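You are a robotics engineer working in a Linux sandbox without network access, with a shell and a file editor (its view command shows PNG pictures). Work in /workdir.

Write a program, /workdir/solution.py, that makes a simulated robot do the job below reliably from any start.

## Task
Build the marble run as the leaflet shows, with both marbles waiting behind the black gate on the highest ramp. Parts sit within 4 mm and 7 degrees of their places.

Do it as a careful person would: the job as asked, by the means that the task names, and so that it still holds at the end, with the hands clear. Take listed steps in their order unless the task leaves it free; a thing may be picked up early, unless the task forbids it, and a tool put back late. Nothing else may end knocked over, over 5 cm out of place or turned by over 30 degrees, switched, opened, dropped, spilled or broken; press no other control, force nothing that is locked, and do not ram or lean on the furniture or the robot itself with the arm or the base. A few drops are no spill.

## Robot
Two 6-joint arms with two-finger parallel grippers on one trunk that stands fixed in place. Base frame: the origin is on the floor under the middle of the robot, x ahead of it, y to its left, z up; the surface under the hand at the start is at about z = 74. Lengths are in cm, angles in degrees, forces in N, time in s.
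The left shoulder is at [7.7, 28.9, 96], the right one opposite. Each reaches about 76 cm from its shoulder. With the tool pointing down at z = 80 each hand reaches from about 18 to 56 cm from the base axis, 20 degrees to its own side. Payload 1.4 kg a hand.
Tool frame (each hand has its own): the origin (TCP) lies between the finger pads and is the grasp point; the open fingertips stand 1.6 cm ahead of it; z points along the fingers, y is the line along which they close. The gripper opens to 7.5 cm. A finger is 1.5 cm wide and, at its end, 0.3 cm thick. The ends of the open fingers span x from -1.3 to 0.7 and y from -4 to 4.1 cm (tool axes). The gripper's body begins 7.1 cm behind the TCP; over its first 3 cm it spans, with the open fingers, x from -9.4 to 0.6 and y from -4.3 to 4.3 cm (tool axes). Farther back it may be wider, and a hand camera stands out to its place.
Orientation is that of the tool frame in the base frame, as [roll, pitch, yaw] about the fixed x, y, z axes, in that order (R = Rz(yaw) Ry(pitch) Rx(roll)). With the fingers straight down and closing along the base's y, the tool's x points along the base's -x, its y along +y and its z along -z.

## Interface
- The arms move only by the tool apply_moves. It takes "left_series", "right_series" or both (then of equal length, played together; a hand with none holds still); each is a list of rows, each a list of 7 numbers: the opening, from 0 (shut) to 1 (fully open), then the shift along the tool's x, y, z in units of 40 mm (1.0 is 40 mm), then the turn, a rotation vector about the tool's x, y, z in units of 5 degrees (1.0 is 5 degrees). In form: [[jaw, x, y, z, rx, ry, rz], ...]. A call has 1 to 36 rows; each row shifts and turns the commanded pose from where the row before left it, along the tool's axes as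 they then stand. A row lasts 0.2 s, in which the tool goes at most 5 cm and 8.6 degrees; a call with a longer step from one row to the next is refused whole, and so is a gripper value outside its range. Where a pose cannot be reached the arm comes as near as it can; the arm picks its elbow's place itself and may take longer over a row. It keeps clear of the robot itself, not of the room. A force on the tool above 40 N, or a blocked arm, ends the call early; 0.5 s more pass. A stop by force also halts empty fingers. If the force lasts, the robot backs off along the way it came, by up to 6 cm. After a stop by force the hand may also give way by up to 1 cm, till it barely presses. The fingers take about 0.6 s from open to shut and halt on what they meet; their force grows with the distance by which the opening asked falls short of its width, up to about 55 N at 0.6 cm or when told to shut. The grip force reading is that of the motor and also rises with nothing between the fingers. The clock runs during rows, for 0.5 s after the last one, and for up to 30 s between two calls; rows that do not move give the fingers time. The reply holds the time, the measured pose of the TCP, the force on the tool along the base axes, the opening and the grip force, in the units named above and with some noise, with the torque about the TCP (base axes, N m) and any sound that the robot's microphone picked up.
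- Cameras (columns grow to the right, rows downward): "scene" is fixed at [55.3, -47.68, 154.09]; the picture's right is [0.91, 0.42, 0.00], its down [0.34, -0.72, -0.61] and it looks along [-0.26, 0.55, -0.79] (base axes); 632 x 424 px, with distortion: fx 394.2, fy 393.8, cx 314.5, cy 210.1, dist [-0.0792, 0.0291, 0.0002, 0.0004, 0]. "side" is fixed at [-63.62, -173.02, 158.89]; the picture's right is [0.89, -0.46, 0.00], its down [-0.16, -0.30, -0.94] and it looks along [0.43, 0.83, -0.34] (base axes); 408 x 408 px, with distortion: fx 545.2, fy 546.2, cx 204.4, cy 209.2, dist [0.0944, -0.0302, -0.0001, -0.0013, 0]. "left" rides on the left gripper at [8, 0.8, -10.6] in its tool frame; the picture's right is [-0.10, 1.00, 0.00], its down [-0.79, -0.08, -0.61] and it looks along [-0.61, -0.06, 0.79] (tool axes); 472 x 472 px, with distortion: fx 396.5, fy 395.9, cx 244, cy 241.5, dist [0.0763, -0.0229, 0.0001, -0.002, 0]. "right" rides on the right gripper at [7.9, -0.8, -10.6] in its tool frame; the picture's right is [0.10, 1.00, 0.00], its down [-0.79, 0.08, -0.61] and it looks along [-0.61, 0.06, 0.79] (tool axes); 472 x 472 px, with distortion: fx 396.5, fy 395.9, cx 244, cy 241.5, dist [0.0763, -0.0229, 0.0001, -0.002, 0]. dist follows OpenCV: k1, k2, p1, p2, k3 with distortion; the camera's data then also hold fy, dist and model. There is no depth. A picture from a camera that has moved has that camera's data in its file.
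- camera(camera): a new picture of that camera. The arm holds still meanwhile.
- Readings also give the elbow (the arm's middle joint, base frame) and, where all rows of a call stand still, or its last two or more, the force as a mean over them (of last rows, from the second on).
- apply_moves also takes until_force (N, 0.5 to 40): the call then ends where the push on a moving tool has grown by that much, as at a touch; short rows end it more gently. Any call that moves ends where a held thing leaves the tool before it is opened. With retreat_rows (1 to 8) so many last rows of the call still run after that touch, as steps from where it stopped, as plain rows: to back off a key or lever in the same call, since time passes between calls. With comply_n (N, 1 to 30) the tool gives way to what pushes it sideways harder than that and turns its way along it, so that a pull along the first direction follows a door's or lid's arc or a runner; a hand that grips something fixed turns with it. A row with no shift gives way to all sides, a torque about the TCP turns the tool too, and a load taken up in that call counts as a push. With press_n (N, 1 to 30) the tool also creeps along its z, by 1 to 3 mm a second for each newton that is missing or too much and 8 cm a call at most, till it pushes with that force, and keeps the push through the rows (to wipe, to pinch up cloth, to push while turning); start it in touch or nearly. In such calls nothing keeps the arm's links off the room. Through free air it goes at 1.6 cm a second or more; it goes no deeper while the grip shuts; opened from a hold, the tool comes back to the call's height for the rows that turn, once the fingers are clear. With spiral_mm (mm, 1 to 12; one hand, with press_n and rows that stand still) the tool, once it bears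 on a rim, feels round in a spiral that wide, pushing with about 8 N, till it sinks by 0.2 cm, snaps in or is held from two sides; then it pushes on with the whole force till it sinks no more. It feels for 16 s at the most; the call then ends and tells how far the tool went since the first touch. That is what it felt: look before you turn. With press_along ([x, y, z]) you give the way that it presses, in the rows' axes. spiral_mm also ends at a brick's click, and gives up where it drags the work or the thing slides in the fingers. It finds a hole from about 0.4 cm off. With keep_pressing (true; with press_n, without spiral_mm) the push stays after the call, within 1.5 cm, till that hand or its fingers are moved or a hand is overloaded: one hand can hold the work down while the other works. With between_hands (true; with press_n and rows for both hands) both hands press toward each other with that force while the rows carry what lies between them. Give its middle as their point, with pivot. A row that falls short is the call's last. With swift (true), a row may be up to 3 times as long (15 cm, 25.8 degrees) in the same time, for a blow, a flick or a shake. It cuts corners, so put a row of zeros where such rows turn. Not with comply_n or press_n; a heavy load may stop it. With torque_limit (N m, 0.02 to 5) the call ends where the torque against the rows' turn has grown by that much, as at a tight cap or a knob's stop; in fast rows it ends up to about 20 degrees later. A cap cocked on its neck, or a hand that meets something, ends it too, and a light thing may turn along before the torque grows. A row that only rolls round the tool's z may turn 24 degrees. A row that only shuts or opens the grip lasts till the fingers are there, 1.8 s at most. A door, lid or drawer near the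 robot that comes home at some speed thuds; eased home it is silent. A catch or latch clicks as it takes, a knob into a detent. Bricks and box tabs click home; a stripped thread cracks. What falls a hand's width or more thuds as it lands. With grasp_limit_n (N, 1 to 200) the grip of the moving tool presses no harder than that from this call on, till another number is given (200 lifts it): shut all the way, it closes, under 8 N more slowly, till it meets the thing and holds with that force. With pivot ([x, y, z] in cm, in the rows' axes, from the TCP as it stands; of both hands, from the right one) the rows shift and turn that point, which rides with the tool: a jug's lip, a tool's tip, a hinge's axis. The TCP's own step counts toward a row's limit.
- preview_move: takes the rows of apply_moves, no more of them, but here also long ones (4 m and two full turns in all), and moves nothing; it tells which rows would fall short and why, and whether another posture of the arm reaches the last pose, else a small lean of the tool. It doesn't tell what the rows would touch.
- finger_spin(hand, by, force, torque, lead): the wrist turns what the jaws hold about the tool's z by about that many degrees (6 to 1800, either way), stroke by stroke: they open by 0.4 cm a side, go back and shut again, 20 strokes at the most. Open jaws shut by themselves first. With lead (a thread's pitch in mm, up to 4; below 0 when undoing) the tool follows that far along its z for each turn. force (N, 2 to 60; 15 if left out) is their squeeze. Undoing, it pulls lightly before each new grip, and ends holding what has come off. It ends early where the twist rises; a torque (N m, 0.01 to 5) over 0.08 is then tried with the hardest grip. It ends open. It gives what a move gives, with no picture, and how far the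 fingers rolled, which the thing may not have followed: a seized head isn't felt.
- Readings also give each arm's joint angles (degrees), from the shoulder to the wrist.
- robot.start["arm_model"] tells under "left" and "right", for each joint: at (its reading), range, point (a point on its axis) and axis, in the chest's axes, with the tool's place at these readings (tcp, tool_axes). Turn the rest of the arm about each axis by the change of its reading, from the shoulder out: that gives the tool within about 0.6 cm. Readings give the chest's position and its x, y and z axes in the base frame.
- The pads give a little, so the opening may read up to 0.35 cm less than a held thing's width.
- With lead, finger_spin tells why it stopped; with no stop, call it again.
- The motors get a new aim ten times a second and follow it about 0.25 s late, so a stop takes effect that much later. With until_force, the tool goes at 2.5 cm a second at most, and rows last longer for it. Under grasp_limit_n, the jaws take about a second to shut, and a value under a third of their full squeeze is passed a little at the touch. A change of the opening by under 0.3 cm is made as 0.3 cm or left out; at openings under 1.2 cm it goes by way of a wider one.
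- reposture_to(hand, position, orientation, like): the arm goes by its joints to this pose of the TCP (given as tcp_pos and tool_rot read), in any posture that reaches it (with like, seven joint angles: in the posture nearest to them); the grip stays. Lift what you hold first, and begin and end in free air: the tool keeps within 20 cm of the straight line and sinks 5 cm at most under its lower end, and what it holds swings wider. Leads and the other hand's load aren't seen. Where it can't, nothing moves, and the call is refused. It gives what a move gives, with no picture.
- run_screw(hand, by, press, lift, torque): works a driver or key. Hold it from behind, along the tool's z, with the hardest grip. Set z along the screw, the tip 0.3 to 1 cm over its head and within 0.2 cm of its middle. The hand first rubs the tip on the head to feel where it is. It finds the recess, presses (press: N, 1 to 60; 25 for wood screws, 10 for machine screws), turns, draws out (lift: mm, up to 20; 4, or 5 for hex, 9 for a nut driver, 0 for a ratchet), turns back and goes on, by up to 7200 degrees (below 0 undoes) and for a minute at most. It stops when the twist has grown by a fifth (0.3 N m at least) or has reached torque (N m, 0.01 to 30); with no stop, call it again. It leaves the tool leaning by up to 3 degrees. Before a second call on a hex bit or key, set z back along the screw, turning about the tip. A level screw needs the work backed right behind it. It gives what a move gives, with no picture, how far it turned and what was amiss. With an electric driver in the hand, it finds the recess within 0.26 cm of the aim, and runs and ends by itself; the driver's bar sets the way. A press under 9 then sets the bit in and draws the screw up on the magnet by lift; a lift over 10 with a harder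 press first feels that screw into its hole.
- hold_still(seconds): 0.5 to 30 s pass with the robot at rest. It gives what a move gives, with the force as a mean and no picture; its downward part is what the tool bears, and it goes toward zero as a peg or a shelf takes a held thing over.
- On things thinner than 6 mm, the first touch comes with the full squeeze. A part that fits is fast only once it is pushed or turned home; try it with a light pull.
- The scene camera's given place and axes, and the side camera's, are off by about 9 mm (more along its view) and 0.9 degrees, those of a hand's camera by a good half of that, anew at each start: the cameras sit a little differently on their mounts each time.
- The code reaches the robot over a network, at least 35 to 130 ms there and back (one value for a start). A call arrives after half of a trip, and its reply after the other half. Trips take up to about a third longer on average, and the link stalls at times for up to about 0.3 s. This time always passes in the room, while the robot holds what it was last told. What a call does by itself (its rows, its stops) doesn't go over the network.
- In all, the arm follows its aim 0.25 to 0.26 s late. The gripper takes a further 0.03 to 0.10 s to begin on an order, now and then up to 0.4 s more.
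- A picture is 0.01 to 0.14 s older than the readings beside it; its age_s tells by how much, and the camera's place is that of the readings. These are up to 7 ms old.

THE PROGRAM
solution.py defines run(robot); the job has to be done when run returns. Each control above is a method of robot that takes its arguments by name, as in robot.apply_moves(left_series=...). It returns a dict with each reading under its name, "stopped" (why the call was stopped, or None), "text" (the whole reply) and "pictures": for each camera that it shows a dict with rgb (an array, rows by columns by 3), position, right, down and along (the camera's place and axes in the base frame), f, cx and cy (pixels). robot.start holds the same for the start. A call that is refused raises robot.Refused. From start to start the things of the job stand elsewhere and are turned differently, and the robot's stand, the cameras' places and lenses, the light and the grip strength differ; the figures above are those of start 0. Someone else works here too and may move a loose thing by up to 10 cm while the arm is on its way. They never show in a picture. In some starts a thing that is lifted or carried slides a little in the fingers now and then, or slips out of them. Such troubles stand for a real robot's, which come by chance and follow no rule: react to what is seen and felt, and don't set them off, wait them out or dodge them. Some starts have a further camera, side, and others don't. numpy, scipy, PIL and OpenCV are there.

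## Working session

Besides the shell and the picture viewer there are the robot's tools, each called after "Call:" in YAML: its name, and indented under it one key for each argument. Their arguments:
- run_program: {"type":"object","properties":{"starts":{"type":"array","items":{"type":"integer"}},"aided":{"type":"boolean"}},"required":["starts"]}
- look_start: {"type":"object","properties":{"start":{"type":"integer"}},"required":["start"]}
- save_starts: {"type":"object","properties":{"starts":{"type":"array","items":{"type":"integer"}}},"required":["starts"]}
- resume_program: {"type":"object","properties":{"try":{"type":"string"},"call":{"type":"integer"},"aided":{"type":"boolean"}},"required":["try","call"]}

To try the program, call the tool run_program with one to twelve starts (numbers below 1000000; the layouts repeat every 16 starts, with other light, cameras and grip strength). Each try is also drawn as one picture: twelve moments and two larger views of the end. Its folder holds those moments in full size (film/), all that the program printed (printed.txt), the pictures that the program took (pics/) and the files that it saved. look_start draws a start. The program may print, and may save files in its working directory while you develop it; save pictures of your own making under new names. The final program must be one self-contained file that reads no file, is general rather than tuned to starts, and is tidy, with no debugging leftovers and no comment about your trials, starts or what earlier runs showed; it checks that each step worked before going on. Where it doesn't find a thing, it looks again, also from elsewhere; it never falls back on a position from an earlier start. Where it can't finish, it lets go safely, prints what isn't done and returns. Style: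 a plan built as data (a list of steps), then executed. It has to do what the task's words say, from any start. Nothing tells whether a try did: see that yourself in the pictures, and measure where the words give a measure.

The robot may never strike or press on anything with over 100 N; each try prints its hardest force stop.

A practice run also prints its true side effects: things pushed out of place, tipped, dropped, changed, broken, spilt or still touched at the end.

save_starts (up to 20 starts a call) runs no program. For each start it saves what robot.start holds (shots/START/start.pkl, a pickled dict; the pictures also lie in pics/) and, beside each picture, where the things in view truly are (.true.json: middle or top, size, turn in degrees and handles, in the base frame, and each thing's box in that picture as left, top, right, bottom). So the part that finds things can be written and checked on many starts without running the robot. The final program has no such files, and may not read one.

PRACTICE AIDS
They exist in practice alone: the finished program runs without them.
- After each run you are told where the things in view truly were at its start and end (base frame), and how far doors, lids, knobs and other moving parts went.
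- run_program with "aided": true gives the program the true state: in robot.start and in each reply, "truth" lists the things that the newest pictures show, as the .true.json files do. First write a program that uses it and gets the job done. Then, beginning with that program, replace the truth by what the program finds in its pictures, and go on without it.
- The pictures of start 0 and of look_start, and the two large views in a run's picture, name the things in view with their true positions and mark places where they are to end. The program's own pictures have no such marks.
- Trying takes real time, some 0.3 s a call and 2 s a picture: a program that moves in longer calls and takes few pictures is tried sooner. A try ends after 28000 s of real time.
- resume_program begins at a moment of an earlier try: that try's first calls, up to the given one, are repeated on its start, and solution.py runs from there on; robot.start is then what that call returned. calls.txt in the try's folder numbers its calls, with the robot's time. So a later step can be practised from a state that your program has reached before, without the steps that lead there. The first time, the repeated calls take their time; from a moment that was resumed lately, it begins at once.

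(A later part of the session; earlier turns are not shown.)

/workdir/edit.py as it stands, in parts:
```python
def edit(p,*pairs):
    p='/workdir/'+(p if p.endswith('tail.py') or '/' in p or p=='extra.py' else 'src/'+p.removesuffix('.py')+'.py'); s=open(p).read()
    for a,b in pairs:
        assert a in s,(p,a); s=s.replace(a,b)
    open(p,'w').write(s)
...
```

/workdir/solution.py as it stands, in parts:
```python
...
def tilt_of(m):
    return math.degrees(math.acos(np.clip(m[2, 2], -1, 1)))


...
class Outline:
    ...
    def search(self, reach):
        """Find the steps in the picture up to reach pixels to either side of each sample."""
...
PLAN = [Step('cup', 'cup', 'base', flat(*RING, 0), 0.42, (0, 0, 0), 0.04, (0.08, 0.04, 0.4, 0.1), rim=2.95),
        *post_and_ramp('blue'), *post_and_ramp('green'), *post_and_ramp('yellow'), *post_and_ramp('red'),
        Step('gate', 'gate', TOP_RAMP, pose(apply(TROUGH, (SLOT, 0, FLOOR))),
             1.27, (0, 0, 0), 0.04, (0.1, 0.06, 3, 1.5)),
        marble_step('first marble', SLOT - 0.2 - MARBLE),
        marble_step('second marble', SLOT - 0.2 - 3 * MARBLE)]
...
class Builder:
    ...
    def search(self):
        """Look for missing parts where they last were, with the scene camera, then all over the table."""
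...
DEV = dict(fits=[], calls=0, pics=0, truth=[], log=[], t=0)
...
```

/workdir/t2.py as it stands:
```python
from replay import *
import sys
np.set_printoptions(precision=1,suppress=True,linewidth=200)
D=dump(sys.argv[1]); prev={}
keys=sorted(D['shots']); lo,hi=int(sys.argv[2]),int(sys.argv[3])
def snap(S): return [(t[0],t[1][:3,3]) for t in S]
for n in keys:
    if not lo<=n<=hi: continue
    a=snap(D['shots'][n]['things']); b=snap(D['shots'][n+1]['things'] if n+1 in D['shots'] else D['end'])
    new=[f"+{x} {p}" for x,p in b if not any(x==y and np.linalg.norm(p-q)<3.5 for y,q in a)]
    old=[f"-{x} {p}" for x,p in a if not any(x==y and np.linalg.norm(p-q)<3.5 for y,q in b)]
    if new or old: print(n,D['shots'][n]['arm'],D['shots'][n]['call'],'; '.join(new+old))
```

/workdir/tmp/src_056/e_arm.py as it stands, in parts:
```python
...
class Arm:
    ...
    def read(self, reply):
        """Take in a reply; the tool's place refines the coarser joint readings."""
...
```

```bash
cd /workdir && python3 score.py - <<'EOF'
268 | 36.3 -6.2 -168 | 31.7 -14.0 78.0 | 36.5 -12.3 82.9 42.4 -6.0 81.1 36.1 -0.2 79.3 30.2 -6.4 77.5 | 35.9 -12.4 92.4 12 42.5 -6.6 88.8 102 36.7 0.0 85.2 -168 30.1 -5.9 81.6 -78 | 39.4 -11.8 93.4 -168 | 37.8 -11.7 93.0 35.5 -12.5 93.3
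257 | 38.0 2.0 46 | 37.5 11.0 78.0 | 34.4 6.9 82.9 33.1 -1.6 81.1 41.6 -2.8 79.3 42.9 5.7 77.5 | 43.3 5.3 81.6 136 41.2 -3.3 85.2 46 32.7 -1.2 88.8 -44 34.8 7.4 92.4 -134 | 32.4 4.8 93.4 46 | 35.2 7.6 93.3 33.3 6.0 93.0
261 | 34.1 2.8 60 | 31.4 11.3 78.0 | 29.3 6.7 82.9 30.2 -1.9 81.1 38.8 -1.0 79.3 37.9 7.5 77.5 | 29.6 7.2 92.4 -121 29.7 -1.6 88.8 -29 38.5 -1.6 85.2 60 38.4 7.2 81.6 150 | 27.8 4.2 93.4 -121 | 30.0 7.5 93.3 28.9 5.3 93.0
270 | 47.4 8.7 -37 | 56.3 10.2 78.0 | 51.9 12.9 82.9 43.3 13.1 81.1 43.0 4.5 79.3 51.6 4.3 77.5 | 52.4 12.5 92.4 144 43.6 13.6 88.8 -127 42.5 4.9 85.2 -37 51.2 3.8 81.6 53 | 49.5 14.5 93.4 -36 | 52.5 12.0 93.3 50.6 13.5 93.0
259 | 55.9 5.6 66 | 52.4 13.8 78.0 | 50.9 9.0 82.9 52.5 0.5 81.1 61.0 2.2 79.3 59.3 10.7 77.5 | 52.0 0.8 88.8 -24 60.7 1.7 85.2 65 59.8 10.4 81.6 156 51.1 9.5 92.4 -114 | 49.6 6.4 93.4 66 | 51.4 9.9 93.3 50.1 7.8 93.0
265 | 36.2 4.3 -38 | 45.0 5.9 78.0 | 40.7 8.4 82.9 32.1 8.7 81.1 31.7 0.1 79.3 40.3 -0.2 77.5 | 41.1 8.0 92.4 142 32.4 9.2 88.8 -128 31.2 0.5 85.2 -38 40.0 -0.7 81.6 53 | 38.4 10.1 93.4 -38 | 41.5 7.7 93.3 39.3 9.0 93.0
256 | 41.3 -2.3 -94 | 47.4 -8.8 78.0 | 47.2 -3.7 82.9 42.7 3.6 81.1 35.4 -0.9 79.3 39.9 -8.3 77.5 | 47.2 -4.3 92.4 86 35.4 -0.3 85.2 -94 39.3 -8.2 81.6 -4 43.3 3.6 88.8 176 | 47.4 -0.9 93.4 -94 | 47.0 -4.8 93.3 47.2 -2.3 93.0
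264 | 41.9 6.5 164 | 34.3 1.7 78.0 | 39.3 1.0 82.9 47.4 3.9 81.1 44.5 12.0 79.3 36.4 9.1 77.5 | 36.5 9.7 81.6 -106 45.1 11.8 85.2 164 38.7 1.2 92.4 -16 47.2 3.3 88.8 74 | 42.0 0.2 93.4 -16 | 38.2 1.3 93.3 40.7 1.0 93.0
267 | 42.7 -5.0 -109 | 47.1 -12.8 78.0 | 48.1 -7.9 82.9 45.5 0.3 81.1 37.3 -2.2 79.3 39.9 -10.4 77.5 | 39.3 -10.2 81.6 -19 37.5 -1.6 85.2 -108 46.1 0.1 88.8 161 47.9 -8.5 92.4 71 | 48.9 -5.2 93.4 71 | 47.8 -8.9 93.3 48.7 -6.7 93.0
EOF
for d in runs/056_start*; do echo == $d; grep -h "GONE\|ASTRAY\|TROUBLE" $d/log.txt | cut -c1-150 | head -12; done; ./st 056
```

```text
268 cup 1.4| post 0.7 1.0 0.7 0.7| ramp 0.2/0 0.8/0 0.8/0 0.8/0| gate 1.3/0| marble 3.2 0.5 WORST 3.2
257 cup 1.3| post 0.8 0.9 0.2 0.2| ramp 1.0/0 0.2/0 0.2/0 0.8/0| gate 0.4/0| marble 1.6 1.1 WORST 1.6
261 cup 0.2| post 0.7 0.7 0.3 1.1| ramp 0.9/0 0.1/0 0.1/1 1.0/1| gate 1.8/1| marble 2.5 1.3 WORST 2.5
270 cup 2.1| post 0.1 0.1 0.9 0.9| ramp 0.3/0 0.3/0 0.3/0 1.1/1| gate 1.1/1| marble 2.5 3.0 WORST 3.0
259 cup 1.0| post 0.5 0.5 0.5 0.9| ramp 0.3/0 0.3/1 0.3/0 0.3/0| gate 0.8/0| marble 2.0 1.5 WORST 2.0
265 cup 0.9| post 0.2 0.9 0.8 0.2| ramp 0.7/1 0.7/0 0.8/0 0.7/0| gate 0.8/0| marble 3.9 0.8 WORST 3.9
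256 cup 0.8| post 0.9 0.2 0.2 0.2| ramp 0.3/0 0.3/0 0.3/0 0.3/0| gate 0.2/0| marble 1.1 1.5 WORST 1.5
264 cup 1.1| post 0.2 0.2 0.2 0.2| ramp 0.7/0 0.3/0 0.3/0 0.3/0| gate 0.3/0| marble 3.8 0.7 WORST 3.8
267 cup 1.2| post 1.1 1.1 1.1 0.5| ramp 0.8/0 0.8/1 0.8/0 0.6/0| gate 0.7/0| marble 2.3 1.2 WORST 2.3
== runs/056_start256
[87c 32p 47s] TROUBLE the blue post is not where it was
== runs/056_start257
== runs/056_start259
[181c 55p 48s] TROUBLE no direct way to bring a blue post to its place
== runs/056_start261
[111c 37p 41s] TROUBLE the ramp has slid in the fingers
== runs/056_start264
[74c 28p 46s] TROUBLE the blue post is not where it was
[365c 128p 91s] TROUBLE no free way for the left arm
== runs/056_start265
== runs/056_start267
[84c 29p 44s] TROUBLE the blue post is not where it was
[404c 145p 91s] TROUBLE the ramp has slid in the fingers
== runs/056_start268
[44c 16p 36s] ASTRAY marble [ 17.39 -13.13  75.25] doubt 1.2
[71c 26p 47s] ASTRAY marble [ 17.39 -13.13  75.25] doubt 1.2
[109c 40p 61s] ASTRAY marble [ 17.39 -13.13  75.25] doubt 1.2
[140c 50p 72s] ASTRAY marble [ 17.39 -13.13  75.25] doubt 1.2
[173c 60p 90s] ASTRAY marble [20.92 -7.06 75.16] doubt 0.5
== runs/056_start270
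056_start256 tries: | troubles 1 stops 0 forget 1 [440c 165p 114s] end, robot time 964.7 M
056_start257 tries: cup:5 blue:2 red:2 gate:3 | troubles 0 stops 0 forget 0 [695c 317p 131s] end, robot time 1179.1 
056_start259 tries: cup:2 blue:2 gate:2 | troubles 1 stops 0 forget 1 [731c 298p 149s] end, robot time 1211.8 
056_start261 tries: | troubles 1 stops 0 forget 0 [432c 153p 107s] end, robot time 926.2 M
056_start264 tries: gate:2 | troubles 2 stops 0 forget 1 [445c 161p 106s] end, robot time 936.5 M
056_start265 tries: | troubles 0 stops 0 forget 0 [452c 158p 120s] end, robot time 999.9 M
056_start267 tries: blue:3 | troubles 2 stops 0 forget 1 [549c 208p 114s] end, robot time 1142.5 
056_start268 tries: gate:2 | troubles 0 stops 0 forget 2 [492c 178p 157s] end, robot time 1147.6 
056_start270 tries: red:2 gate:2 | troubles 0 stops 0 forget 0 [533c 198p 160s] end, robot time 1164.5 
```

```bash
cd /workdir && python3 build.py final && cp solution.py tmp/final_056.py && wc solution.py && python3 - <<'EOF'
import ast,re,collections
s=open('/workdir/solution.py').read(); t=ast.parse(s)
defs=[]
for n in ast.walk(t):
    if isinstance(n,(ast.FunctionDef,ast.ClassDef)): defs.append(n.name)
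for n in t.body:
    if isinstance(n,ast.Assign):
        for x in n.targets:
            for y in ast.walk(x):
                if isinstance(y,ast.Name): defs.append(y.id)
    if isinstance(n,(ast.Import,ast.ImportFrom)):
        defs+= [(a.asname or a.name) for a in n.names]
attrs=set(n.attr for n in ast.walk(t) if isinstance(n,ast.Attribute) and isinstance(n.ctx,ast.Store))
loads=collections.Counter([n.attr for n in ast.walk(t) if isinstance(n,ast.Attribute) and isinstance(n.ctx,ast.Load)]+[n.id for n in ast.walk(t) if isinstance(n,ast.Name) and isinstance(n.ctx,ast.Load)])
print('unused defs',[d for d in set(defs) if not loads[d] and not d.startswith('__')])
print('unused attrs',[a for a in attrs if not loads[a]])
for f in ast.walk(t):
    if isinstance(f,ast.FunctionDef):
        st={n.id for n in ast.walk(f) if isinstance(n,ast.Name) and isinstance(n.ctx,ast.Store)}|{a.arg for a in f.args.args}
        ld={n.id for n in ast.walk(f) if isinstance(n,ast.Name) and isinstance(n.ctx,ast.Load)}
        u=st-ld-{'_','self'}
        if u: print(f.name,u)
print([ (i+1,l) for i,l in enumerate(s.split('\n')) if re.search(r'open\(|pickle|DEV|truth|trial|layout|start \d|TODO|debug',l)])
print(max(len(l) for l in s.split('\n')))
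EOF
cat src/head.py; cat src/e_arm.py | sed -n 30,281p
```

```text
2912 lines
  2912  17598 147910 solution.py
unused defs ['DOWN', 'tilt_of']
unused attrs []
samples {'eye'}
[]
118
import collections
import contextlib
import functools
import heapq
import itertools
import math
import re

import cv2
import numpy as np
from scipy import ndimage
from scipy.spatial import ConvexHull
from scipy.spatial.transform import Rotation
                         [1.2, 1.2, 0.7, 0.5, 0.5, 0.5],        # pose of the arm's foot
                         [0.2, 0.2, 0.2, 1.0, 1.0, 1.0]]).ravel()   # pose of the hand
BALL_RADII = np.array([5.0, 5.0, 6.0, 5.0, 4.5, 4.5, 5.0, 5.0, 4.5, 4.5])


class Arm:
    """An arm with soft, sticky joints whose readings are off by errors that can be calibrated.

    q is the joints' reading, aim what they were last told, and pose the tool's true pose.
    """

    def __init__(self, robot, name):
        start = robot.start
        self.robot, self.name = robot, name
        self.chain = Chain(start['arm_model'][name], start['chest position'])
        self.slack, self.stiction = np.ones((2, 2, 6))  # learnt factors on friction, down and up
        self.set_errors(np.zeros(len(ERROR_SPREAD)))
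        self.read(start)
        self.mount = inverse(self.chain.tool(self.q)) @ Picture(start['pictures'][name]).eye
        self.opening, self.calibrated, self.grasp = self.width, False, None
        self.wary = False                               # whether the robot has stopped it before
        self.resync()

    def set_errors(self, errors):
        self.errors = errors
        self.offsets, self.bending, foot, hand = errors.reshape(4, 6)
        self.foot, self.hand = swung(np.eye(4), foot, self.chain.foot), nudge(hand)

    def true_angles(self, q):
        q = q + self.offsets
        return q + self.bending * self.chain.torques(q)

    def tool(self, q):
        return self.foot @ self.chain.tool(self.true_angles(q)) @ self.hand

    @property
    def pose(self):
        return self.tool(self.q)

    def joints_for(self, tool):
        """Readings at which the tool truly has these poses, and their room to the limits."""
        angles, room = self.chain.solve(inverse(self.foot) @ tool @ inverse(self.hand))
        q = angles - self.offsets - self.bending * self.chain.torques(angles)
        return q, np.where(room > -6, self.chain.room(q), room)

    def centred(self, held):
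        """A held part's pose in the hand, put straight between the pads."""
        return nudge(six_of(held @ self.grasp.tool) * (1, 0, 1, 0, 1, 0)) @ inverse(self.grasp.tool)

    def balls(self, q):
        """Centres of balls that cover the arm from the shoulder to the hand."""
        points, pins, tool = self.chain.links(self.true_angles(q))
        shoulder, elbow, wrist, pivot = np.moveaxis(points, -2, 0)
        centres = [shoulder + (elbow - shoulder) * k for k in (0.4, 0.7, 1)]
        centres += [elbow + (wrist - elbow) * k for k in (0.25, 0.5, 0.75, 1)]
        centres += [pivot, pivot - 5 * self.chain.hand * pins[..., 4, :], pivot + 5 * tool[..., :3, 2]]
        return apply(self.foot, np.stack(centres, axis=-2))

    def bodies(self):
        """The hand and the links as they hide things from a camera, each with its pose."""
        shape, balls = Shape(), np.r_[[self.chain.foot - 8 * EZ], self.balls(self.q)]
        corners = 3.8 * np.r_[np.eye(3), -np.eye(3), unit(list(itertools.product((-1, 1), repeat=3)))]
        shape.solids = [Solid(np.r_[balls[a] + corners, balls[b] + corners])
                        for a, b in ((0, 3), (3, 7), (7, 10), (8, 9))]
        return [(hand_shape(self.width, False), self.pose), (shape, np.eye(4))]

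    def calibrate(self, sights, base, doubt):
        """Fit the errors to sights of the base: (reading, its pose to the camera, covariance).

        The base may stand about doubt cm off the given pose. Returns its fitted pose and the worst misfit.
        """
        qs, seens, covers = map(np.array, zip(*sights))
        whiten = inverse(np.linalg.cholesky(covers + np.diag([0.08] * 3 + [0.13] * 3) ** 2))
        centre = pose(base[:3, 3])

        def placed(z):
            return swung(base, doubt * np.r_[z[:2], 0, 0, 0, z[2]], base[:3, 3])

        def misses(z):
            self.set_errors(z[3:] * ERROR_SPREAD)
            off = inverse(centre) @ self.tool(qs) @ self.mount @ seens @ inverse(placed(z)) @ centre
            return np.r_[(whiten @ six_of(off)[..., None]).ravel(), z]

        z = np.zeros(3 + len(ERROR_SPREAD))
        for _ in range(4):
            now = misses(z)
            slopes = np.array([misses(z + step) - now for step in 1e-3 * np.eye(len(z))]).T * 1e3
            z = z - np.linalg.lstsq(slopes, now, rcond=None)[0]
        return placed(z), max(*np.linalg.norm(misses(z)[:-len(z)].reshape(-1, 6), axis=1), *np.abs(z))

    def read(self, reply):
        """Take in a reply; the tool's place refines the coarser joint readings."""
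        q = np.array(reply[self.name + '_joint angles'])[JOINTS]
        place = self.chain.tool(q)[:3, 3]
        slopes = self.chain.slopes(q, place)[:3]
        off = np.array(reply[self.name + '_tcp_pos']) - place
        self.q = q + slopes.T @ np.linalg.solve(slopes @ slopes.T + 0.1 * np.eye(3), off)
        self.width = reply[self.name + '_grip_width']

    def resync(self):
        """Make the command known again, by telling the arm to be where it is."""
        self.aim = self.q.copy()
        tool = self.chain.tool(self.q)
        try:
            self.read(self.robot.reposture_to(
                hand=self.name, position=tool[:3, 3].tolist(), like=np.insert(self.q, 2, 0).tolist(),
                orientation=Rotation.from_matrix(tool[:3, :3]).as_euler('xyz', degrees=True).tolist()))
        except self.robot.Refused:
            pass

    def rows(self, path, opening):
        """The robot's rows for a path of joint aims."""
        tools = self.chain.tool(np.array(path))
        steps = six_of(inverse(tools[:-1]) @ tools[1:]) / (4, 4, 4, 5, 5, 5)
        return np.c_[np.full(len(steps), min(opening / 7.5, 1)), steps]

    def refused(self, qs, opening):
        """For each of a row of postures, whether the robot would stop short of it to keep clear of itself."""
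        try:
            reply = self.robot.preview_move(**{self.name + '_series': self.rows([self.aim, *qs], opening).tolist()})
        except self.robot.Refused:
            return [True] * len(qs)
        short = re.findall(r'\d+', reply['text'].partition('fall short')[2].partition('(')[0])
        return [str(row + 1) in short for row in range(len(qs))]

    def send(self, aims, **options):
        """Play joint aims, one to a row."""
        path = [self.aim]
        for aim in np.clip(aims, self.chain.limits[0] + 0.2, self.chain.limits[1] - 0.2):
            distance, angle = gap(*self.chain.tool(np.array([path[-1], aim])))
            path += list(np.linspace(path[-1], aim, int(max(distance / 4.6, angle / 8)) + 2)[1:])
        rows = self.rows(path, self.opening)
        for some in np.array_split(rows, math.ceil(len(rows) / 36)):
            try:
                reply = self.robot.apply_moves(**{self.name + '_series': some.tolist()}, **options)
            except self.robot.Refused as refusal:
                self.resync()
                raise Trouble(f'a move of the {self.name} arm was refused: {refusal}') from None
            self.read(reply)
            if reply['stopped'] or 'out of reach' in reply['text']:
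                self.wary |= not reply['stopped']
                self.resync()
                raise Trouble(f"the {self.name} arm was stopped: {reply['stopped'] or 'out of reach'}")
        self.aim = path[-1]

    def lengths(self, path):
        """How long each step of a joint path is, in cm or the like."""
        tools = self.chain.tool(path)
        steps = six_of(inverse(tools[:-1]) @ tools[1:])
        return np.max([np.linalg.norm(steps[:, :3], axis=1), np.linalg.norm(steps[:, 3:], axis=1) / 1.9,
                       np.abs(np.diff(path, axis=0)).max(axis=1) / 2], axis=0)

    def lead(self, q, way=0, factors=np.ones((2, 6))):
        """The aim that holds the joints at q, or just makes them move on up or down."""
        torques = self.chain.torques(q)
        friction = (FRICTION[0] + FRICTION[1] * np.abs(torques)) * np.where(way > 0, *factors[::-1])
        return q - SAG * torques + way * friction

    @staticmethod
    def learn(factors, way, short):
        """Correct the factors on friction by how far the joints fell short."""
        for j in np.flatnonzero(way):
            side = int(way[j] > 0)
            factors[side, j] = np.clip(factors[side, j] + np.clip(short[j], -0.2, 0.2), 0.4, 1.9)

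    def follow(self, path, pace, free=True):
        """Go along a joint path at some cm a row, each joint led by the width of its friction."""
        times = np.r_[0, np.cumsum(self.lengths(path) / pace + 1e-6)]
        ticks = np.linspace(0, times[-1], math.ceil(times[-1]) + 1)
        qs = np.array([np.interp(ticks, times, joint) for joint in path.T]).T
        qs = np.r_[qs[:1], qs[:1], qs, qs[-1:], qs[-1:]]
        qs = (qs[:-2] + 2 * qs[1:-1] + qs[2:]) / 4
        way, aims, moving = np.zeros(6), [], np.ptp(path, axis=0) > 0.12
        for before, q in zip(qs, qs[1:]):
            way = np.where(np.abs(q - before) > 0.004, np.sign(q - before), way)
            aims.append(self.lead(q, way, self.slack))
        self.send(np.where(moving, aims + aims[-1:] * 2 + [self.lead(path[-1])], self.aim))
        if free and np.abs(path[-1] - self.q).max() > 1.5:
            self.resync()
        elif free:
            way *= np.abs(path[-1] - path[0]) > 2
            self.learn(self.slack, way, 0.2 * (path[-1] - self.q) * way)

    def line(self, goal, partly=False):
        """The joint path on which the tool goes straight to a pose, or partly: as far as it can."""
        now = self.pose
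        step = six_of(inverse(now) @ goal)
        count = math.ceil(max(np.linalg.norm(step[:3]), np.linalg.norm(step[3:]) / 2)) + 2
        path, room = self.joints_for(np.array([now @ nudge(step * k) for k in np.linspace(0, 1, count)]))
        able = np.cumprod(room[1:] >= min(0.5, room[0])) > 0
        if not able[0 if partly else -1]:
            raise Trouble(f'the {self.name} arm cannot reach that far')
        return np.r_[[self.q], path[1:][able]]

    def slide(self, goal, pace=0.8, free=True):
        self.follow(self.line(goal), pace, free)

    def retreat(self, away, distance):
        """Draw the hand out of a tight place, as far as it can go."""
        self.follow(self.line(away(self.pose, distance), True), 0.65)

    def pulse(self, step):
        """Move joints by fractions of a degree, with a short push beyond their friction."""
        way, before = np.sign(step), self.q
        push = self.lead(before, way, self.stiction) + step / PULSE_GAIN
        self.send(np.where(way, [self.lead(before), push, push, self.lead(before + step)], self.aim))
        self.learn(self.stiction, way, 0.4 * (before + step - self.q) * way / PULSE_GAIN)

    def miss(self, goal, point, sinking):
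        """What is left to go for a point on the hand, and how the joints act on that.

        If the shoulder is yet to sink to the goal's height, it is what will be left then.
        """
        now = self.pose
        at = apply(now, point)
        left = np.r_[apply(goal, point) - at, turn_of(goal[:3, :3] @ now[:3, :3].T)]
        slopes = self.chain.slopes(self.true_angles(self.q), apply(inverse(self.foot), at))
        if sinking:
            across = np.eye(6) - np.outer(slopes[:, 1] / slopes[2, 1], np.eye(6)[2])
            return across @ left, across @ slopes
        return left, slopes

    def trim(self, goal, point, near, straight, sinking=False):
        """One pulse that brings a point on the hand toward a goal. True if none is needed.

        near is the miss (cm) that is put up with along each axis, straight that in degrees.
        """
        scale = np.r_[np.ones(3) * near, [straight] * 3]
        left, slopes = self.miss(goal, point, sinking)
        left, slopes = left / scale, slopes / scale[:, None]
        if np.linalg.norm(left.reshape(2, 3), axis=1).max() < 1:
            return True
        for _ in range(2):
            step = np.linalg.solve(slopes.T @ slopes + np.diag(0.12 / NIMBLE ** 2), slopes.T @ left)
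            slopes = slopes * (np.abs(step) > LEAST_STEP)
        step[np.abs(step) < LEAST_STEP] = 0
        if step.any():
            self.pulse(step / max(1, np.abs(step).max() / 1.5))
        return not step.any()

    def sink(self, point, drop):
        """Lower a point on the hand by the shoulder alone, so that no other joint jerks."""
        _, slopes = self.miss(self.pose, point, False)
        self.follow(np.array([self.q, self.q - np.eye(6)[1] * drop / slopes[2, 1]]), 0.15, free=False)

    def relax(self):
        """Stop pushing on whatever the hand has met."""
        self.send([self.lead(self.q)] * 2)

    def grip(self, opening, force=200):
        self.opening = opening
        self.send([self.aim] * 3, grasp_limit_n=force)
```

```bash
cd /workdir && grep -n "DOWN\|tilt_of" src/*.py devtail.py extra.py score.py replay.py view.py t2.py | cut -c1-140; cat src/a_geom.py | sed -n 1,100p; cat build.py; head -30 solution.py
```

```text
src/a_geom.py:71:def tilt_of(m):
src/d_chain.py:4:DOWN = np.diag([-1.0, 1.0, -1.0])
# ---------------------------------------------------------------- geometry

EX, EY, EZ = np.eye(3)


def unit(v):
    v = np.asarray(v, float)
    return v / np.maximum(np.linalg.norm(v, axis=-1, keepdims=True), 1e-12)


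def dot(a, b):
    return (a * b).sum(axis=-1)


def turn(vector):
    """Rotation matrix of a rotation vector in degrees."""
    return cv2.Rodrigues(np.radians(np.asarray(vector, float)))[0]


def turn_of(matrix):
    """Rotation vector, in degrees, of a rotation matrix."""
    return Rotation.from_matrix(matrix).as_rotvec(degrees=True)


def pose(place=(0, 0, 0), axes=None):
    m = np.eye(4)
    m[:3, 3] = place
    if axes is not None:
        m[:3, :3] = axes
    return m


def flat(x, y, z, yaw=0.0):
    return pose((x, y, z), turn((0, 0, yaw)))


def inverse(m):
    return np.linalg.inv(m)


def apply(m, points):
    """Points moved by a pose, or by each of several poses."""
    place = m[:3, 3] if m.ndim == 2 else m[..., None, :3, 3]
    return np.asarray(points, float) @ np.swapaxes(m[..., :3, :3], -1, -2) + place


def nudge(six):
    """Pose of a shift (cm) and a rotation vector (degrees)."""
    return pose(six[:3], turn(six[3:]))


def six_of(m):
    return np.concatenate([m[..., :3, 3], turn_of(m[..., :3, :3])], axis=-1)


def swung(m, six, centre):
    """A pose shifted, and turned about a point, along the room's axes."""
    return pose(centre) @ nudge(six) @ pose(-np.asarray(centre)) @ m


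def gap(a, b):
    """Distance (cm) and angle (degrees) between two poses."""
    d = six_of(inverse(a) @ b)
    return np.linalg.norm(d[:3]), np.linalg.norm(d[3:])


def yaw_of(m):
    return math.degrees(math.atan2(m[1, 0], m[0, 0]))


def tilt_of(m):
    return math.degrees(math.acos(np.clip(m[2, 2], -1, 1)))


def wrap(angle, period=360.0):
    return (angle + period / 2) % period - period / 2


def raised(m, height):
    return pose((0, 0, height)) @ m


def backed(tool, distance):
    return tool @ pose((0, 0, -distance))


def withdrawn(tool, distance):
    """The tool moved away from what is between its fingers: halfway between back and up."""
    way = unit(tool[..., 2, :3] * (1, 0, 1) - 1.01 * EZ)
    out = np.array(tool)
    out[..., :3, 3] += distance * (tool[..., :3, :3] @ way[..., None])[..., 0]
    return out


def eased(tool, distance):
    """The tool raised, but by no more than an arm can manage at the end of its reach."""
    return raised(tool, min(distance, 4.5))


class Solid:
"""build.py [final] | [resume RUN K(work index)|pN(picture)] [exp FILE]"""
import sys,glob,pickle,base64,zlib
import numpy as np
parts=['src/head.py']+sorted(glob.glob('src/[a-z]_*.py')); A=sys.argv
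s='\n\n'.join(open(p).read().rstrip('\n')+'\n' for p in parts)
if 'final' not in A:
    extra=open('extra.py').read()
    if 'resume' in A:
        run,k=A[A.index('resume')+1:][:2]; run=sorted(glob.glob(f'runs/{run}*'))[0]; D=pickle.load(open(run+'/dev.pkl','rb'))
        S=D['shots'][int(k[1:])]['state'] if k[0]=='p' else next(x for x in D['states'][::-1] if x['call']==int(k))
        st=dict(D['start']); st['pictures']={n:dict(p,rgb=np.zeros((8,8,3),np.uint8)) for n,p in st['pictures'].items()}; st.pop('truth',None)
        extra+='\nimport base64, zlib\nRESUME = pickle.loads(zlib.decompress(base64.b64decode(%r)))\n'%base64.b64encode(zlib.compress(pickle.dumps((st,S))))+open('resume.py').read()
        print('resume',run[5:],'call',S['call'])
    if 'exp' in A: extra+='\n'+open(A[A.index('exp')+1]).read()
    s+=open('devtail.py').read().replace('exec(EXTRA)',extra)
open('solution.py','w').write(s); compile(s,'solution.py','exec'); print(len(s.splitlines()),'lines')
import collections
import contextlib
import functools
import heapq
import itertools
import math
import re

import cv2
import numpy as np
from scipy import ndimage
from scipy.spatial import ConvexHull
from scipy.spatial.transform import Rotation


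# ---------------------------------------------------------------- geometry

EX, EY, EZ = np.eye(3)


def unit(v):
    v = np.asarray(v, float)
    return v / np.maximum(np.linalg.norm(v, axis=-1, keepdims=True), 1e-12)


def dot(a, b):
    return (a * b).sum(axis=-1)


def turn(vector):
```

```bash
cd /workdir && sed -n 1,12p src/d_chain.py && cat > tmp/e58.py <<'EOF'
from edit import edit, between
edit('a_geom', ('''def tilt_of(m):
    return math.degrees(math.acos(np.clip(m[2, 2], -1, 1)))


''', ''))
edit('d_chain', ('DOWN = np.diag([-1.0, 1.0, -1.0])\n', ''))
edit('src/head.py', ('import collections\n', '''"""Builds the marble run as its leaflet shows, with both marbles waiting behind the gate.

The parts are found by fitting their shapes to the edges in the cameras' pictures. The arms are
calibrated on the base, and the steps of PLAN are then carried out, each steered and checked by
the hands' cameras. Lengths are in cm, angles in degrees, and poses are 4 x 4 matrices.
"""
import collections
'''))
EOF
python3 -c "exec(open('tmp/e58.py').read())" && python3 build.py final && cp solution.py tmp/final_057.py && rm -rf tmp/src_057 && cp -r src tmp/src_057 && python3 -c "import solution" && echo ok
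```

```text
# ---------------------------------------------------------------- kinematics

JOINTS = [0, 1, 3, 4, 5, 6]               # the six readings that belong to real joints
DOWN = np.diag([-1.0, 1.0, -1.0])


def about(axis, degrees):
    """Rotation matrices about one of the three axes."""
    angle = np.radians(degrees)
    i, j = (axis + 1) % 3, (axis + 2) % 3
    m = np.zeros(np.shape(angle) + (3, 3))
    m[..., axis, axis] = 1
2913 lines
ok
```

Call:
run_program:
  starts: [274,276,278,279,282,285,287,273,275,286]

```text
start 274: the program ran to its end; ended at 1093 s after 541 calls; force stops 0; side effects: none; picture: runs/057_start274/film.png
truly, at the start (base frame, cm): marble run base middle [44.0, 4.0, 75.5], turned 153.0 degrees; catch cup middle [41.0, -21.9, 76.3], turned -90.0 degrees; red post middle [54.5, -21.4, 83.2], turned -90.0 degrees; wooden ramp middle [34.5, 29.4, 78.4], turned -93.0 degrees; yellow post middle [54.6, -28.9, 81.4], turned -90.0 degrees; wooden ramp middle [40.8, 29.1, 78.4], turned -93.0 degrees; green post middle [48.5, -21.4, 79.6], turned -90.0 degrees; wooden ramp middle [47.2, 28.7, 78.4], turned -93.0 degrees; blue post middle [48.6, -28.9, 77.8], turned -90.0 degrees; wooden ramp middle [53.6, 28.4, 78.4], turned -93.0 degrees; start gate middle [41.1, -29.9, 76.7], turned -90.0 degrees; glass marble middle [29.3, -14.4, 75.2], turned 56.0 degrees; glass marble middle [33.8, -27.9, 76.3], turned -90.0 degrees; post board middle [43.6, -25.4, 75.1], turned -90.0 degrees; ramp board middle [43.2, 29.0, 75.6], turned -93.0 degrees
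truly, at the end (base frame, cm): marble run base middle [44.0, 4.0, 75.5], turned 153.0 degrees; catch cup middle [35.6, 0.8, 78.0], turned -162.0 degrees; red post middle [40.4, -0.9, 82.9], turned -27.0 degrees; wooden ramp middle [39.4, 8.2, 81.6], turned -117.0 degrees; yellow post middle [48.9, 0.4, 81.1], turned -27.0 degrees; wooden ramp middle [48.2, 8.6, 85.2], turned 153.0 degrees; green post middle [47.6, 8.9, 79.3], turned -27.0 degrees; wooden ramp middle [48.6, -0.1, 88.8], turned 63.0 degrees; blue post middle [39.1, 7.6, 77.5], turned -117.0 degrees; wooden ramp middle [39.8, -0.6, 92.4], turned -27.0 degrees; start gate middle [42.9, -2.2, 93.4], turned 153.0 degrees; glass marble middle [39.4, -0.4, 93.3], turned 30.0 degrees; glass marble middle [41.5, -1.8, 93.0], turned 170.0 degrees
gate: the gate was not gripped as meant
The marble run is built.

start 276: the program ran to its end; ended at 1074 s after 512 calls; force stops 0; side effects: none; picture: runs/057_start276/film.png
truly, at the start (base frame, cm): marble run base middle [42.1, -7.0, 75.5], turned -71.0 degrees; catch cup middle [36.4, -31.7, 76.3], turned 124.0 degrees; red post middle [48.8, -32.4, 83.2], turned -91.0 degrees; wooden ramp middle [32.2, 23.0, 78.4], turned -101.0 degrees; yellow post middle [48.7, -39.9, 81.4], turned -91.0 degrees; wooden ramp middle [38.5, 21.7, 78.4], turned -101.0 degrees; green post middle [42.8, -32.3, 79.6], turned -91.0 degrees; wooden ramp middle [44.6, 15.8, 78.1], turned -96.0 degrees; blue post middle [42.7, -39.8, 77.8], turned -91.0 degrees; wooden ramp middle [51.1, 19.3, 78.4], turned -101.0 degrees; start gate middle [35.1, -40.6, 76.7], turned -91.0 degrees; glass marble middle [28.0, -31.5, 76.3], turned -91.0 degrees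; glass marble middle [27.9, -38.5, 76.3], turned -91.0 degrees; ramp board middle [40.9, 21.3, 75.6], turned -101.0 degrees; post board middle [37.7, -36.2, 75.1], turned -91.0 degrees; marble run leaflet middle [72.3, -13.2, 87.3], turned -77.0 degrees
truly, at the end (base frame, cm): marble run base middle [42.1, -7.0, 75.5], turned -71.0 degrees; catch cup middle [50.4, -10.6, 78.0], turned 124.0 degrees; red post middle [48.1, -6.1, 82.9], turned -71.0 degrees; wooden ramp middle [42.6, -13.2, 81.6], turned 19.0 degrees; yellow post middle [41.1, -1.0, 81.1], turned 19.0 degrees; wooden ramp middle [36.0, -7.5, 85.2], turned -71.0 degrees; green post middle [36.1, -8.0, 79.3], turned -71.0 degrees; wooden ramp middle [41.7, -0.9, 88.8], turned -161.0 degrees; blue post middle [43.1, -13.0, 77.5], turned -71.0 degrees; wooden ramp middle [48.3, -6.6, 92.4], turned 109.0 degrees; start gate middle [47.2, -3.4, 93.4], turned -71.0 degrees; glass marble middle [48.5, -7.1, 93.3], turned -46.0 degrees; glass marble middle [47.4, -4.8, 93.0], turned 148.0 degrees
ramp on the yellow post: the ramp was not gripped as meant
ramp on the yellow post: the ramp was not gripped as meant
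ramp on the yellow post: the ramp was not gripped as meant
ramp on the red post: the ramp is not where it was
The marble run is built.

start 278: the program ran to its end; ended at 1051 s after 505 calls; force stops 0; side effects: none; picture: runs/057_start278/film.png
truly, at the start (base frame, cm): marble run base middle [41.9, -6.1, 75.5], turned -143.0 degrees; catch cup middle [42.0, -31.5, 76.3], turned -90.0 degrees; red post middle [55.5, -31.0, 83.2], turned -90.0 degrees; wooden ramp middle [36.4, 21.5, 78.4], turned -90.0 degrees; yellow post middle [55.5, -38.5, 81.4], turned -90.0 degrees; wooden ramp middle [42.8, 21.5, 78.4], turned -90.0 degrees; green post middle [49.5, -31.0, 79.6], turned -90.0 degrees; wooden ramp middle [49.2, 21.4, 78.4], turned -90.0 degrees; blue post middle [49.5, -38.5, 77.8], turned -90.0 degrees; wooden ramp middle [55.6, 21.4, 78.4], turned -90.0 degrees; start gate middle [42.0, -39.5, 76.7], turned -90.0 degrees; glass marble middle [32.3, -23.6, 75.2], turned 131.0 degrees; glass marble middle [36.1, -35.7, 76.1], turned -37.0 degrees; post board middle [44.5, -35.0, 75.1], turned -90.0 degrees; ramp board middle [45.2, 21.5, 75.6], turned -90.0 degrees
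truly, at the end (base frame, cm): marble run base middle [41.9, -6.1, 75.5], turned -143.0 degrees; catch cup middle [41.1, -15.1, 78.0], turned 51.0 degrees; red post middle [44.7, -11.5, 82.9], turned -53.0 degrees; wooden ramp middle [36.2, -8.5, 81.6], turned -53.0 degrees; yellow post middle [47.3, -3.3, 81.1], turned -53.0 degrees; wooden ramp middle [39.6, -0.4, 85.2], turned -143.0 degrees; green post middle [39.1, -0.8, 79.3], turned 37.0 degrees; wooden ramp middle [47.7, -3.8, 88.8], turned 127.0 degrees; blue post middle [36.5, -9.0, 77.5], turned -53.0 degrees; wooden ramp middle [44.3, -11.9, 92.4], turned 37.0 degrees; start gate middle [47.1, -9.8, 93.4], turned 37.0 degrees; glass marble middle [43.9, -12.2, 93.3], turned -59.0 degrees; glass marble middle [45.9, -10.7, 93.0], turned -74.0 degrees
The marble run is built.

start 279: the program ran to its end; ended at 1011 s after 490 calls; force stops 0; side effects: none; picture: runs/057_start279/film.png
truly, at the start (base frame, cm): marble run base middle [37.7, -8.2, 75.5], turned -23.0 degrees; catch cup middle [31.3, -30.5, 76.3], turned -3.0 degrees; red post middle [43.6, -28.9, 83.2], turned -77.0 degrees; wooden ramp middle [22.5, 18.3, 78.4], turned -92.0 degrees; yellow post middle [45.3, -36.2, 81.4], turned -77.0 degrees; wooden ramp middle [28.9, 18.1, 78.4], turned -92.0 degrees; green post middle [37.7, -30.2, 79.6], turned -77.0 degrees; wooden ramp middle [35.3, 17.9, 78.4], turned -92.0 degrees; blue post middle [39.5, -37.5, 77.8], turned -77.0 degrees; wooden ramp middle [41.7, 17.6, 78.4], turned -92.0 degrees; start gate middle [32.4, -40.3, 76.7], turned -77.0 degrees; glass marble middle [23.2, -33.2, 76.3], turned -77.0 degrees; glass marble middle [26.8, -40.0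, 76.1], turned -37.0 degrees; ramp board middle [31.3, 18.0, 75.6], turned -92.0 degrees; post board middle [33.8, -35.3, 75.1], turned -77.0 degrees
truly, at the end (base frame, cm): marble run base middle [37.7, -8.2, 75.5], turned -23.0 degrees; catch cup middle [45.8, -4.5, 78.0], turned -127.0 degrees; red post middle [41.0, -3.0, 82.9], turned -23.0 degrees; wooden ramp middle [41.5, -3.3, 92.4], turned 157.0 degrees; yellow post middle [32.6, -4.9, 81.1], turned 67.0 degrees; wooden ramp middle [42.6, -12.0, 81.6], turned 67.0 degrees; green post middle [34.4, -13.4, 79.3], turned -23.0 degrees; wooden ramp middle [32.8, -4.4, 88.8], turned -113.0 degrees; blue post middle [42.9, -11.5, 77.5], turned -23.0 degrees; wooden ramp middle [33.9, -13.1, 85.2], turned -23.0 degrees; start gate middle [38.3, -2.0, 93.4], turned -23.0 degrees; glass marble middle [42.1, -3.3, 93.3], turned 70.0 degrees; glass marble middle [39.8, -2.2, 93.0], turned 88.0 degrees
The marble run is built.

start 282: the program ran to its end; ended at 1002 s after 483 calls; force stops 0; side effects: none; picture: runs/057_start282/film.png
truly, at the start (base frame, cm): marble run base middle [36.5, -6.6, 75.5], turned 151.0 degrees; catch cup middle [33.0, -29.3, 76.3], turned 46.0 degrees; red post middle [45.5, -31.0, 83.2], turned -90.0 degrees; wooden ramp middle [27.2, 22.1, 78.4], turned -94.0 degrees; yellow post middle [45.5, -38.5, 81.4], turned -90.0 degrees; wooden ramp middle [33.5, 21.6, 78.4], turned -94.0 degrees; green post middle [39.5, -31.0, 79.6], turned -90.0 degrees; wooden ramp middle [39.9, 21.2, 78.4], turned -94.0 degrees; blue post middle [36.4, -40.7, 77.8], turned -149.0 degrees; wooden ramp middle [46.3, 20.7, 78.4], turned -94.0 degrees; start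 gate middle [32.0, -39.5, 76.7], turned -90.0 degrees; glass marble middle [25.0, -23.2, 75.2], turned -8.0 degrees; glass marble middle [22.7, -35.7, 76.1], turned 11.0 degrees; ramp board middle [35.9, 21.5, 75.6], turned -94.0 degrees; post board middle [34.5, -35.0, 75.1], turned -90.0 degrees; marble run leaflet middle [68.2, -8.1, 87.3], turned -101.0 degrees
truly, at the end (base frame, cm): marble run base middle [36.5, -6.6, 75.5], turned 151.0 degrees; catch cup middle [27.9, -9.4, 78.0], turned -30.0 degrees; red post middle [32.7, -11.3, 82.9], turned 61.0 degrees; wooden ramp middle [32.1, -2.2, 81.6], turned -119.0 degrees; yellow post middle [41.2, -10.4, 81.1], turned -29.0 degrees; wooden ramp middle [40.8, -2.2, 85.2], turned 151.0 degrees; green post middle [40.3, -1.8, 79.3], turned -29.0 degrees; wooden ramp middle [40.9, -10.9, 88.8], turned 61.0 degrees; blue post middle [31.8, -2.7, 77.5], turned -29.0 degrees; wooden ramp middle [32.1, -11.0, 92.4], turned -29.0 degrees; start gate middle [35.2, -12.7, 93.4], turned -29.0 degrees; glass marble middle [31.6, -11.1, 93.3], turned -178.0 degrees; glass marble middle [34.0, -11.7, 93.0], turned 128.0 degrees
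The marble run is built.

start 285: the program ran to its end; ended at 985 s after 516 calls; force stops 0; side effects: none; picture: runs/057_start285/film.png
truly, at the start (base frame, cm): marble run base middle [39.9, -3.1, 75.5], turned -92.0 degrees; catch cup middle [36.0, -32.4, 76.3], turned -90.0 degrees; red post middle [49.5, -31.9, 83.2], turned -90.0 degrees; wooden ramp middle [28.9, 21.3, 78.4], turned -93.0 degrees; yellow post middle [49.6, -39.4, 81.4], turned -90.0 degrees; wooden ramp middle [35.3, 21.1, 78.4], turned -93.0 degrees; green post middle [43.5, -31.9, 79.6], turned -90.0 degrees; wooden ramp middle [41.7, 20.8, 78.4], turned -93.0 degrees; blue post middle [43.6, -39.4, 77.8], turned -90.0 degrees; wooden ramp middle [49.6, 24.1, 78.1], turned 73.0 degrees; start gate middle [36.1, -40.4, 76.7], turned -90.0 degrees; glass marble middle [28.3, -19.3, 75.2], turned -36.0 degrees; glass marble middle [28.8, -38.5, 76.3], turned -90.0 degrees; post board middle [38.6, -35.9, 75.1], turned -90.0 degrees; ramp board middle [37.7, 21.0, 75.6], turned -93.0 degrees
truly, at the end (base frame, cm): marble run base middle [39.9, -3.1, 75.5], turned -92.0 degrees; catch cup middle [46.3, -9.4, 78.0], turned 103.0 degrees; red post middle [45.8, -4.3, 82.9], turned -92.0 degrees; wooden ramp middle [34.0, -1.3, 85.2], turned -91.0 degrees; yellow post middle [41.1, 2.8, 81.1], turned -2.0 degrees; wooden ramp middle [41.7, 2.8, 88.8], turned 178.0 degrees; green post middle [33.9, -1.9, 79.3], turned -92.0 degrees; wooden ramp middle [45.8, -4.9, 92.4], turned 87.0 degrees; blue post middle [38.7, -9.1, 77.5], turned -92.0 degrees; wooden ramp middle [38.1, -9.0, 81.6], turned -2.0 degrees; start gate middle [46.0, -1.4, 93.4], turned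 87.0 degrees; glass marble middle [45.4, -5.3, 93.3], turned 42.0 degrees; glass marble middle [46.3, -2.9, 93.0], turned 118.0 degrees
ramp on the red post: the right arm was stopped: out of reach
The marble run is built.

start 287: the program ran to its end; ended at 1073 s after 533 calls; force stops 0; side effects: none; picture: runs/057_start287/film.png
truly, at the start (base frame, cm): marble run base middle [46.5, -4.5, 75.5], turned -81.0 degrees; catch cup middle [42.0, -28.5, 76.3], turned 104.0 degrees; red post middle [56.3, -27.6, 83.2], turned -92.0 degrees; wooden ramp middle [33.9, 20.7, 78.4], turned -77.0 degrees; yellow post middle [56.1, -35.1, 81.4], turned -92.0 degrees; wooden ramp middle [40.1, 22.2, 78.4], turned -77.0 degrees; green post middle [50.3, -27.4, 79.6], turned -92.0 degrees; wooden ramp middle [46.3, 23.6, 78.4], turned -77.0 degrees; blue post middle [50.1, -34.9, 77.8], turned -92.0 degrees; wooden ramp middle [52.6, 25.0, 78.4], turned -77.0 degrees; start gate middle [42.5, -35.7, 76.7], turned -92.0 degrees; glass marble middle [45.6, -20.1, 75.2], turned 151.0 degrees; glass marble middle [35.3, -33.4, 76.3], turned -92.0 degrees; ramp board middle [42.4, 22.7, 75.6], turned -77.0 degrees; post board middle [45.2, -31.2, 75.1], turned -92.0 degrees; marble run leaflet middle [72.1, 2.1, 87.3], turned -89.0 degrees
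truly, at the end (base frame, cm): marble run base middle [46.5, -4.5, 75.5], turned -81.0 degrees; catch cup middle [54.1, -9.3, 78.0], turned -96.0 degrees; red post middle [52.6, -4.5, 82.9], turned -81.0 degrees; wooden ramp middle [52.7, -5.1, 92.4], turned 99.0 degrees; yellow post middle [46.6, 1.6, 81.1], turned -81.0 degrees; wooden ramp middle [47.2, 1.7, 88.8], turned -171.0 degrees; green post middle [40.5, -4.5, 79.3], turned -81.0 degrees; wooden ramp middle [40.4, -3.9, 85.2], turned -81.0 degrees; blue post middle [46.5, -10.6, 77.5], turned -81.0 degrees; wooden ramp middle [46.0, -10.7, 81.6], turned 9.0 degrees; start gate middle [52.2, -1.7, 93.4], turned -81.0 degrees; glass marble middle [53.0, -5.6, 93.3], turned 160.0 degrees; glass marble middle [52.5, -3.1, 93.0], turned 115.0 degrees
The marble run is built.

start 273: the program ran to its end; ended at 1054 s after 510 calls; force stops 0; side effects: none; picture: runs/057_start273/film.png
truly, at the start (base frame, cm): marble run base middle [38.0, 2.0, 75.5], turned 46.0 degrees; catch cup middle [35.7, -20.8, 76.3], turned -91.0 degrees; red post middle [49.2, -20.6, 83.2], turned -91.0 degrees; wooden ramp middle [32.4, 27.8, 78.4], turned -90.0 degrees; yellow post middle [49.0, -28.1, 81.4], turned -91.0 degrees; wooden ramp middle [38.8, 27.8, 78.4], turned -90.0 degrees; green post middle [43.2, -20.5, 79.6], turned -91.0 degrees; wooden ramp middle [45.2, 27.8, 78.4], turned -90.0 degrees; blue post middle [43.0, -28.0, 77.8], turned -91.0 degrees; wooden ramp middle [51.6, 27.8, 78.4], turned -90.0 degrees; start gate middle [35.5, -28.8, 76.7], turned -91.0 degrees; glass marble middle [27.6, -16.5, 76.1], turned 42.0 degrees; glass marble middle [28.2, -26.7, 76.3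], turned -91.0 degrees; post board middle [38.1, -24.4, 75.1], turned -91.0 degrees; ramp board middle [41.2, 27.8, 75.6], turned -90.0 degrees; marble run leaflet middle [72.4, 7.4, 87.3], turned -105.0 degrees
truly, at the end (base frame, cm): marble run base middle [38.0, 2.0, 75.5], turned 46.0 degrees; catch cup middle [37.3, 10.9, 78.0], turned -46.0 degrees; red post middle [34.4, 6.9, 82.9], turned -44.0 degrees; wooden ramp middle [43.3, 5.2, 81.6], turned 136.0 degrees; yellow post middle [33.1, -1.6, 81.1], turned 46.0 degrees; wooden ramp middle [32.7, -1.2, 88.8], turned -44.0 degrees; green post middle [41.6, -2.8, 79.3], turned -44.0 degrees; wooden ramp middle [41.2, -3.3, 85.2], turned 46.0 degrees; blue post middle [42.9, 5.7, 77.5], turned -44.0 degrees; wooden ramp middle [34.8, 7.4, 92.4], turned -134.0 degrees; start gate middle [32.4, 4.9, 93.4], turned 46.0 degrees; glass marble middle [35.3, 7.6, 93.3], turned -126.0 degrees; glass marble middle [33.5, 5.9, 93.0], turned -69.0 degrees
The marble run is built.

start 275: the program ran to its end; ended at 1200 s after 697 calls; force stops 0; side effects: none; picture: runs/057_start275/film.png
truly, at the start (base frame, cm): marble run base middle [55.9, 5.6, 75.5], turned 66.0 degrees; catch cup middle [46.4, -21.9, 76.3], turned -89.0 degrees; red post middle [59.9, -21.2, 83.2], turned -89.0 degrees; wooden ramp middle [38.3, 30.0, 78.4], turned -88.0 degrees; yellow post middle [60.0, -28.7, 81.4], turned -89.0 degrees; wooden ramp middle [44.7, 30.3, 78.4], turned -88.0 degrees; green post middle [53.9, -21.3, 79.6], turned -89.0 degrees; wooden ramp middle [51.1, 30.5, 78.4], turned -88.0 degrees; blue post middle [54.0, -28.8, 77.8], turned -89.0 degrees; wooden ramp middle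 [57.5, 30.8, 78.4], turned -88.0 degrees; start gate middle [46.5, -29.9, 76.7], turned -89.0 degrees; glass marble middle [44.4, -14.0, 75.2], turned -144.0 degrees; glass marble middle [39.2, -28.0, 76.3], turned -89.0 degrees; ramp board middle [47.1, 30.4, 75.6], turned -88.0 degrees; post board middle [49.0, -25.4, 75.1], turned -89.0 degrees
truly, at the end (base frame, cm): marble run base middle [55.9, 5.6, 75.5], turned 66.0 degrees; catch cup middle [52.4, 13.8, 78.0], turned -68.0 degrees; red post middle [50.9, 9.0, 82.9], turned -24.0 degrees; wooden ramp middle [52.0, 0.8, 88.8], turned -24.0 degrees; yellow post middle [52.5, 0.5, 81.1], turned -24.0 degrees; wooden ramp middle [60.7, 1.7, 85.2], turned 66.0 degrees; green post middle [61.0, 2.2, 79.3], turned -24.0 degrees; wooden ramp middle [59.8, 10.4, 81.6], turned 156.0 degrees; blue post middle [59.3, 10.7, 77.5], turned 66.0 degrees; wooden ramp middle [51.1, 9.5, 92.4], turned -114.0 degrees; start gate middle [49.6, 6.4, 93.4], turned 66.0 degrees; glass marble middle [51.6, 9.8, 93.3], turned -160.0 degrees; glass marble middle [50.1, 7.8, 93.0], turned -16.0 degrees
blue post: no direct way to bring a blue post to its place
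The marble run is built.

start 286: the program ran to its end; ended at 1055 s after 519 calls; force stops 0; side effects: none; picture: runs/057_start286/film.png
truly, at the start (base frame, cm): marble run base middle [47.4, 8.7, 75.5], turned -37.0 degrees; catch cup middle [41.8, -15.8, 76.3], turned -101.0 degrees; red post middle [55.1, -17.8, 83.2], turned -101.0 degrees; wooden ramp middle [35.9, 35.4, 78.4], turned -85.0 degrees; yellow post middle [53.7, -25.2, 81.4], turned -101.0 degrees; wooden ramp middle [42.3, 36.0, 78.4], turned -85.0 degrees; green post middle [49.3, -16.7, 79.6], turned -101.0 degrees; wooden ramp middle [48.6, 36.6, 78.4], turned -85.0 degrees; blue post middle [47.8, -24.0, 77.8], turned -101.0 degrees; wooden ramp middle [66.3, 40.2, 75.5], turned -87.0 degrees; start gate middle [40.3, -23.6, 76.7], turned -101.0 degrees; glass marble middle [36.7, -10.8, 76.1], turned -38.0 degrees; glass marble middle [34.6, -22.5, 76.1], turned 53.0 degrees; ramp board middle [44.6, 36.2, 75.6], turned -85.0 degrees; post board middle [43.6, -19.7, 75.1], turned -101.0 degrees
truly, at the end (base frame, cm): marble run base middle [47.4, 8.7, 75.5], turned -37.0 degrees; catch cup middle [56.3, 10.3, 78.0], turned -64.0 degrees; red post middle [51.9, 12.9, 82.9], turned -37.0 degrees; wooden ramp middle [52.3, 12.5, 92.4], turned 144.0 degrees; yellow post middle [43.3, 13.1, 81.1], turned -37.0 degrees; wooden ramp middle [43.7, 13.6, 88.8], turned -127.0 degrees; green post middle [43.0, 4.5, 79.3], turned -37.0 degrees; wooden ramp middle [42.6, 4.9, 85.2], turned -37.0 degrees; blue post middle [51.6, 4.3, 77.5], turned -37.0 degrees; wooden ramp middle [51.2, 3.8, 81.6], turned 53.0 degrees; start gate middle [49.5, 14.6, 93.4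], turned -36.0 degrees; glass marble middle [52.5, 12.0, 93.3], turned 95.0 degrees; glass marble middle [50.6, 13.5, 93.0], turned 127.0 degrees
The marble run is built.
```

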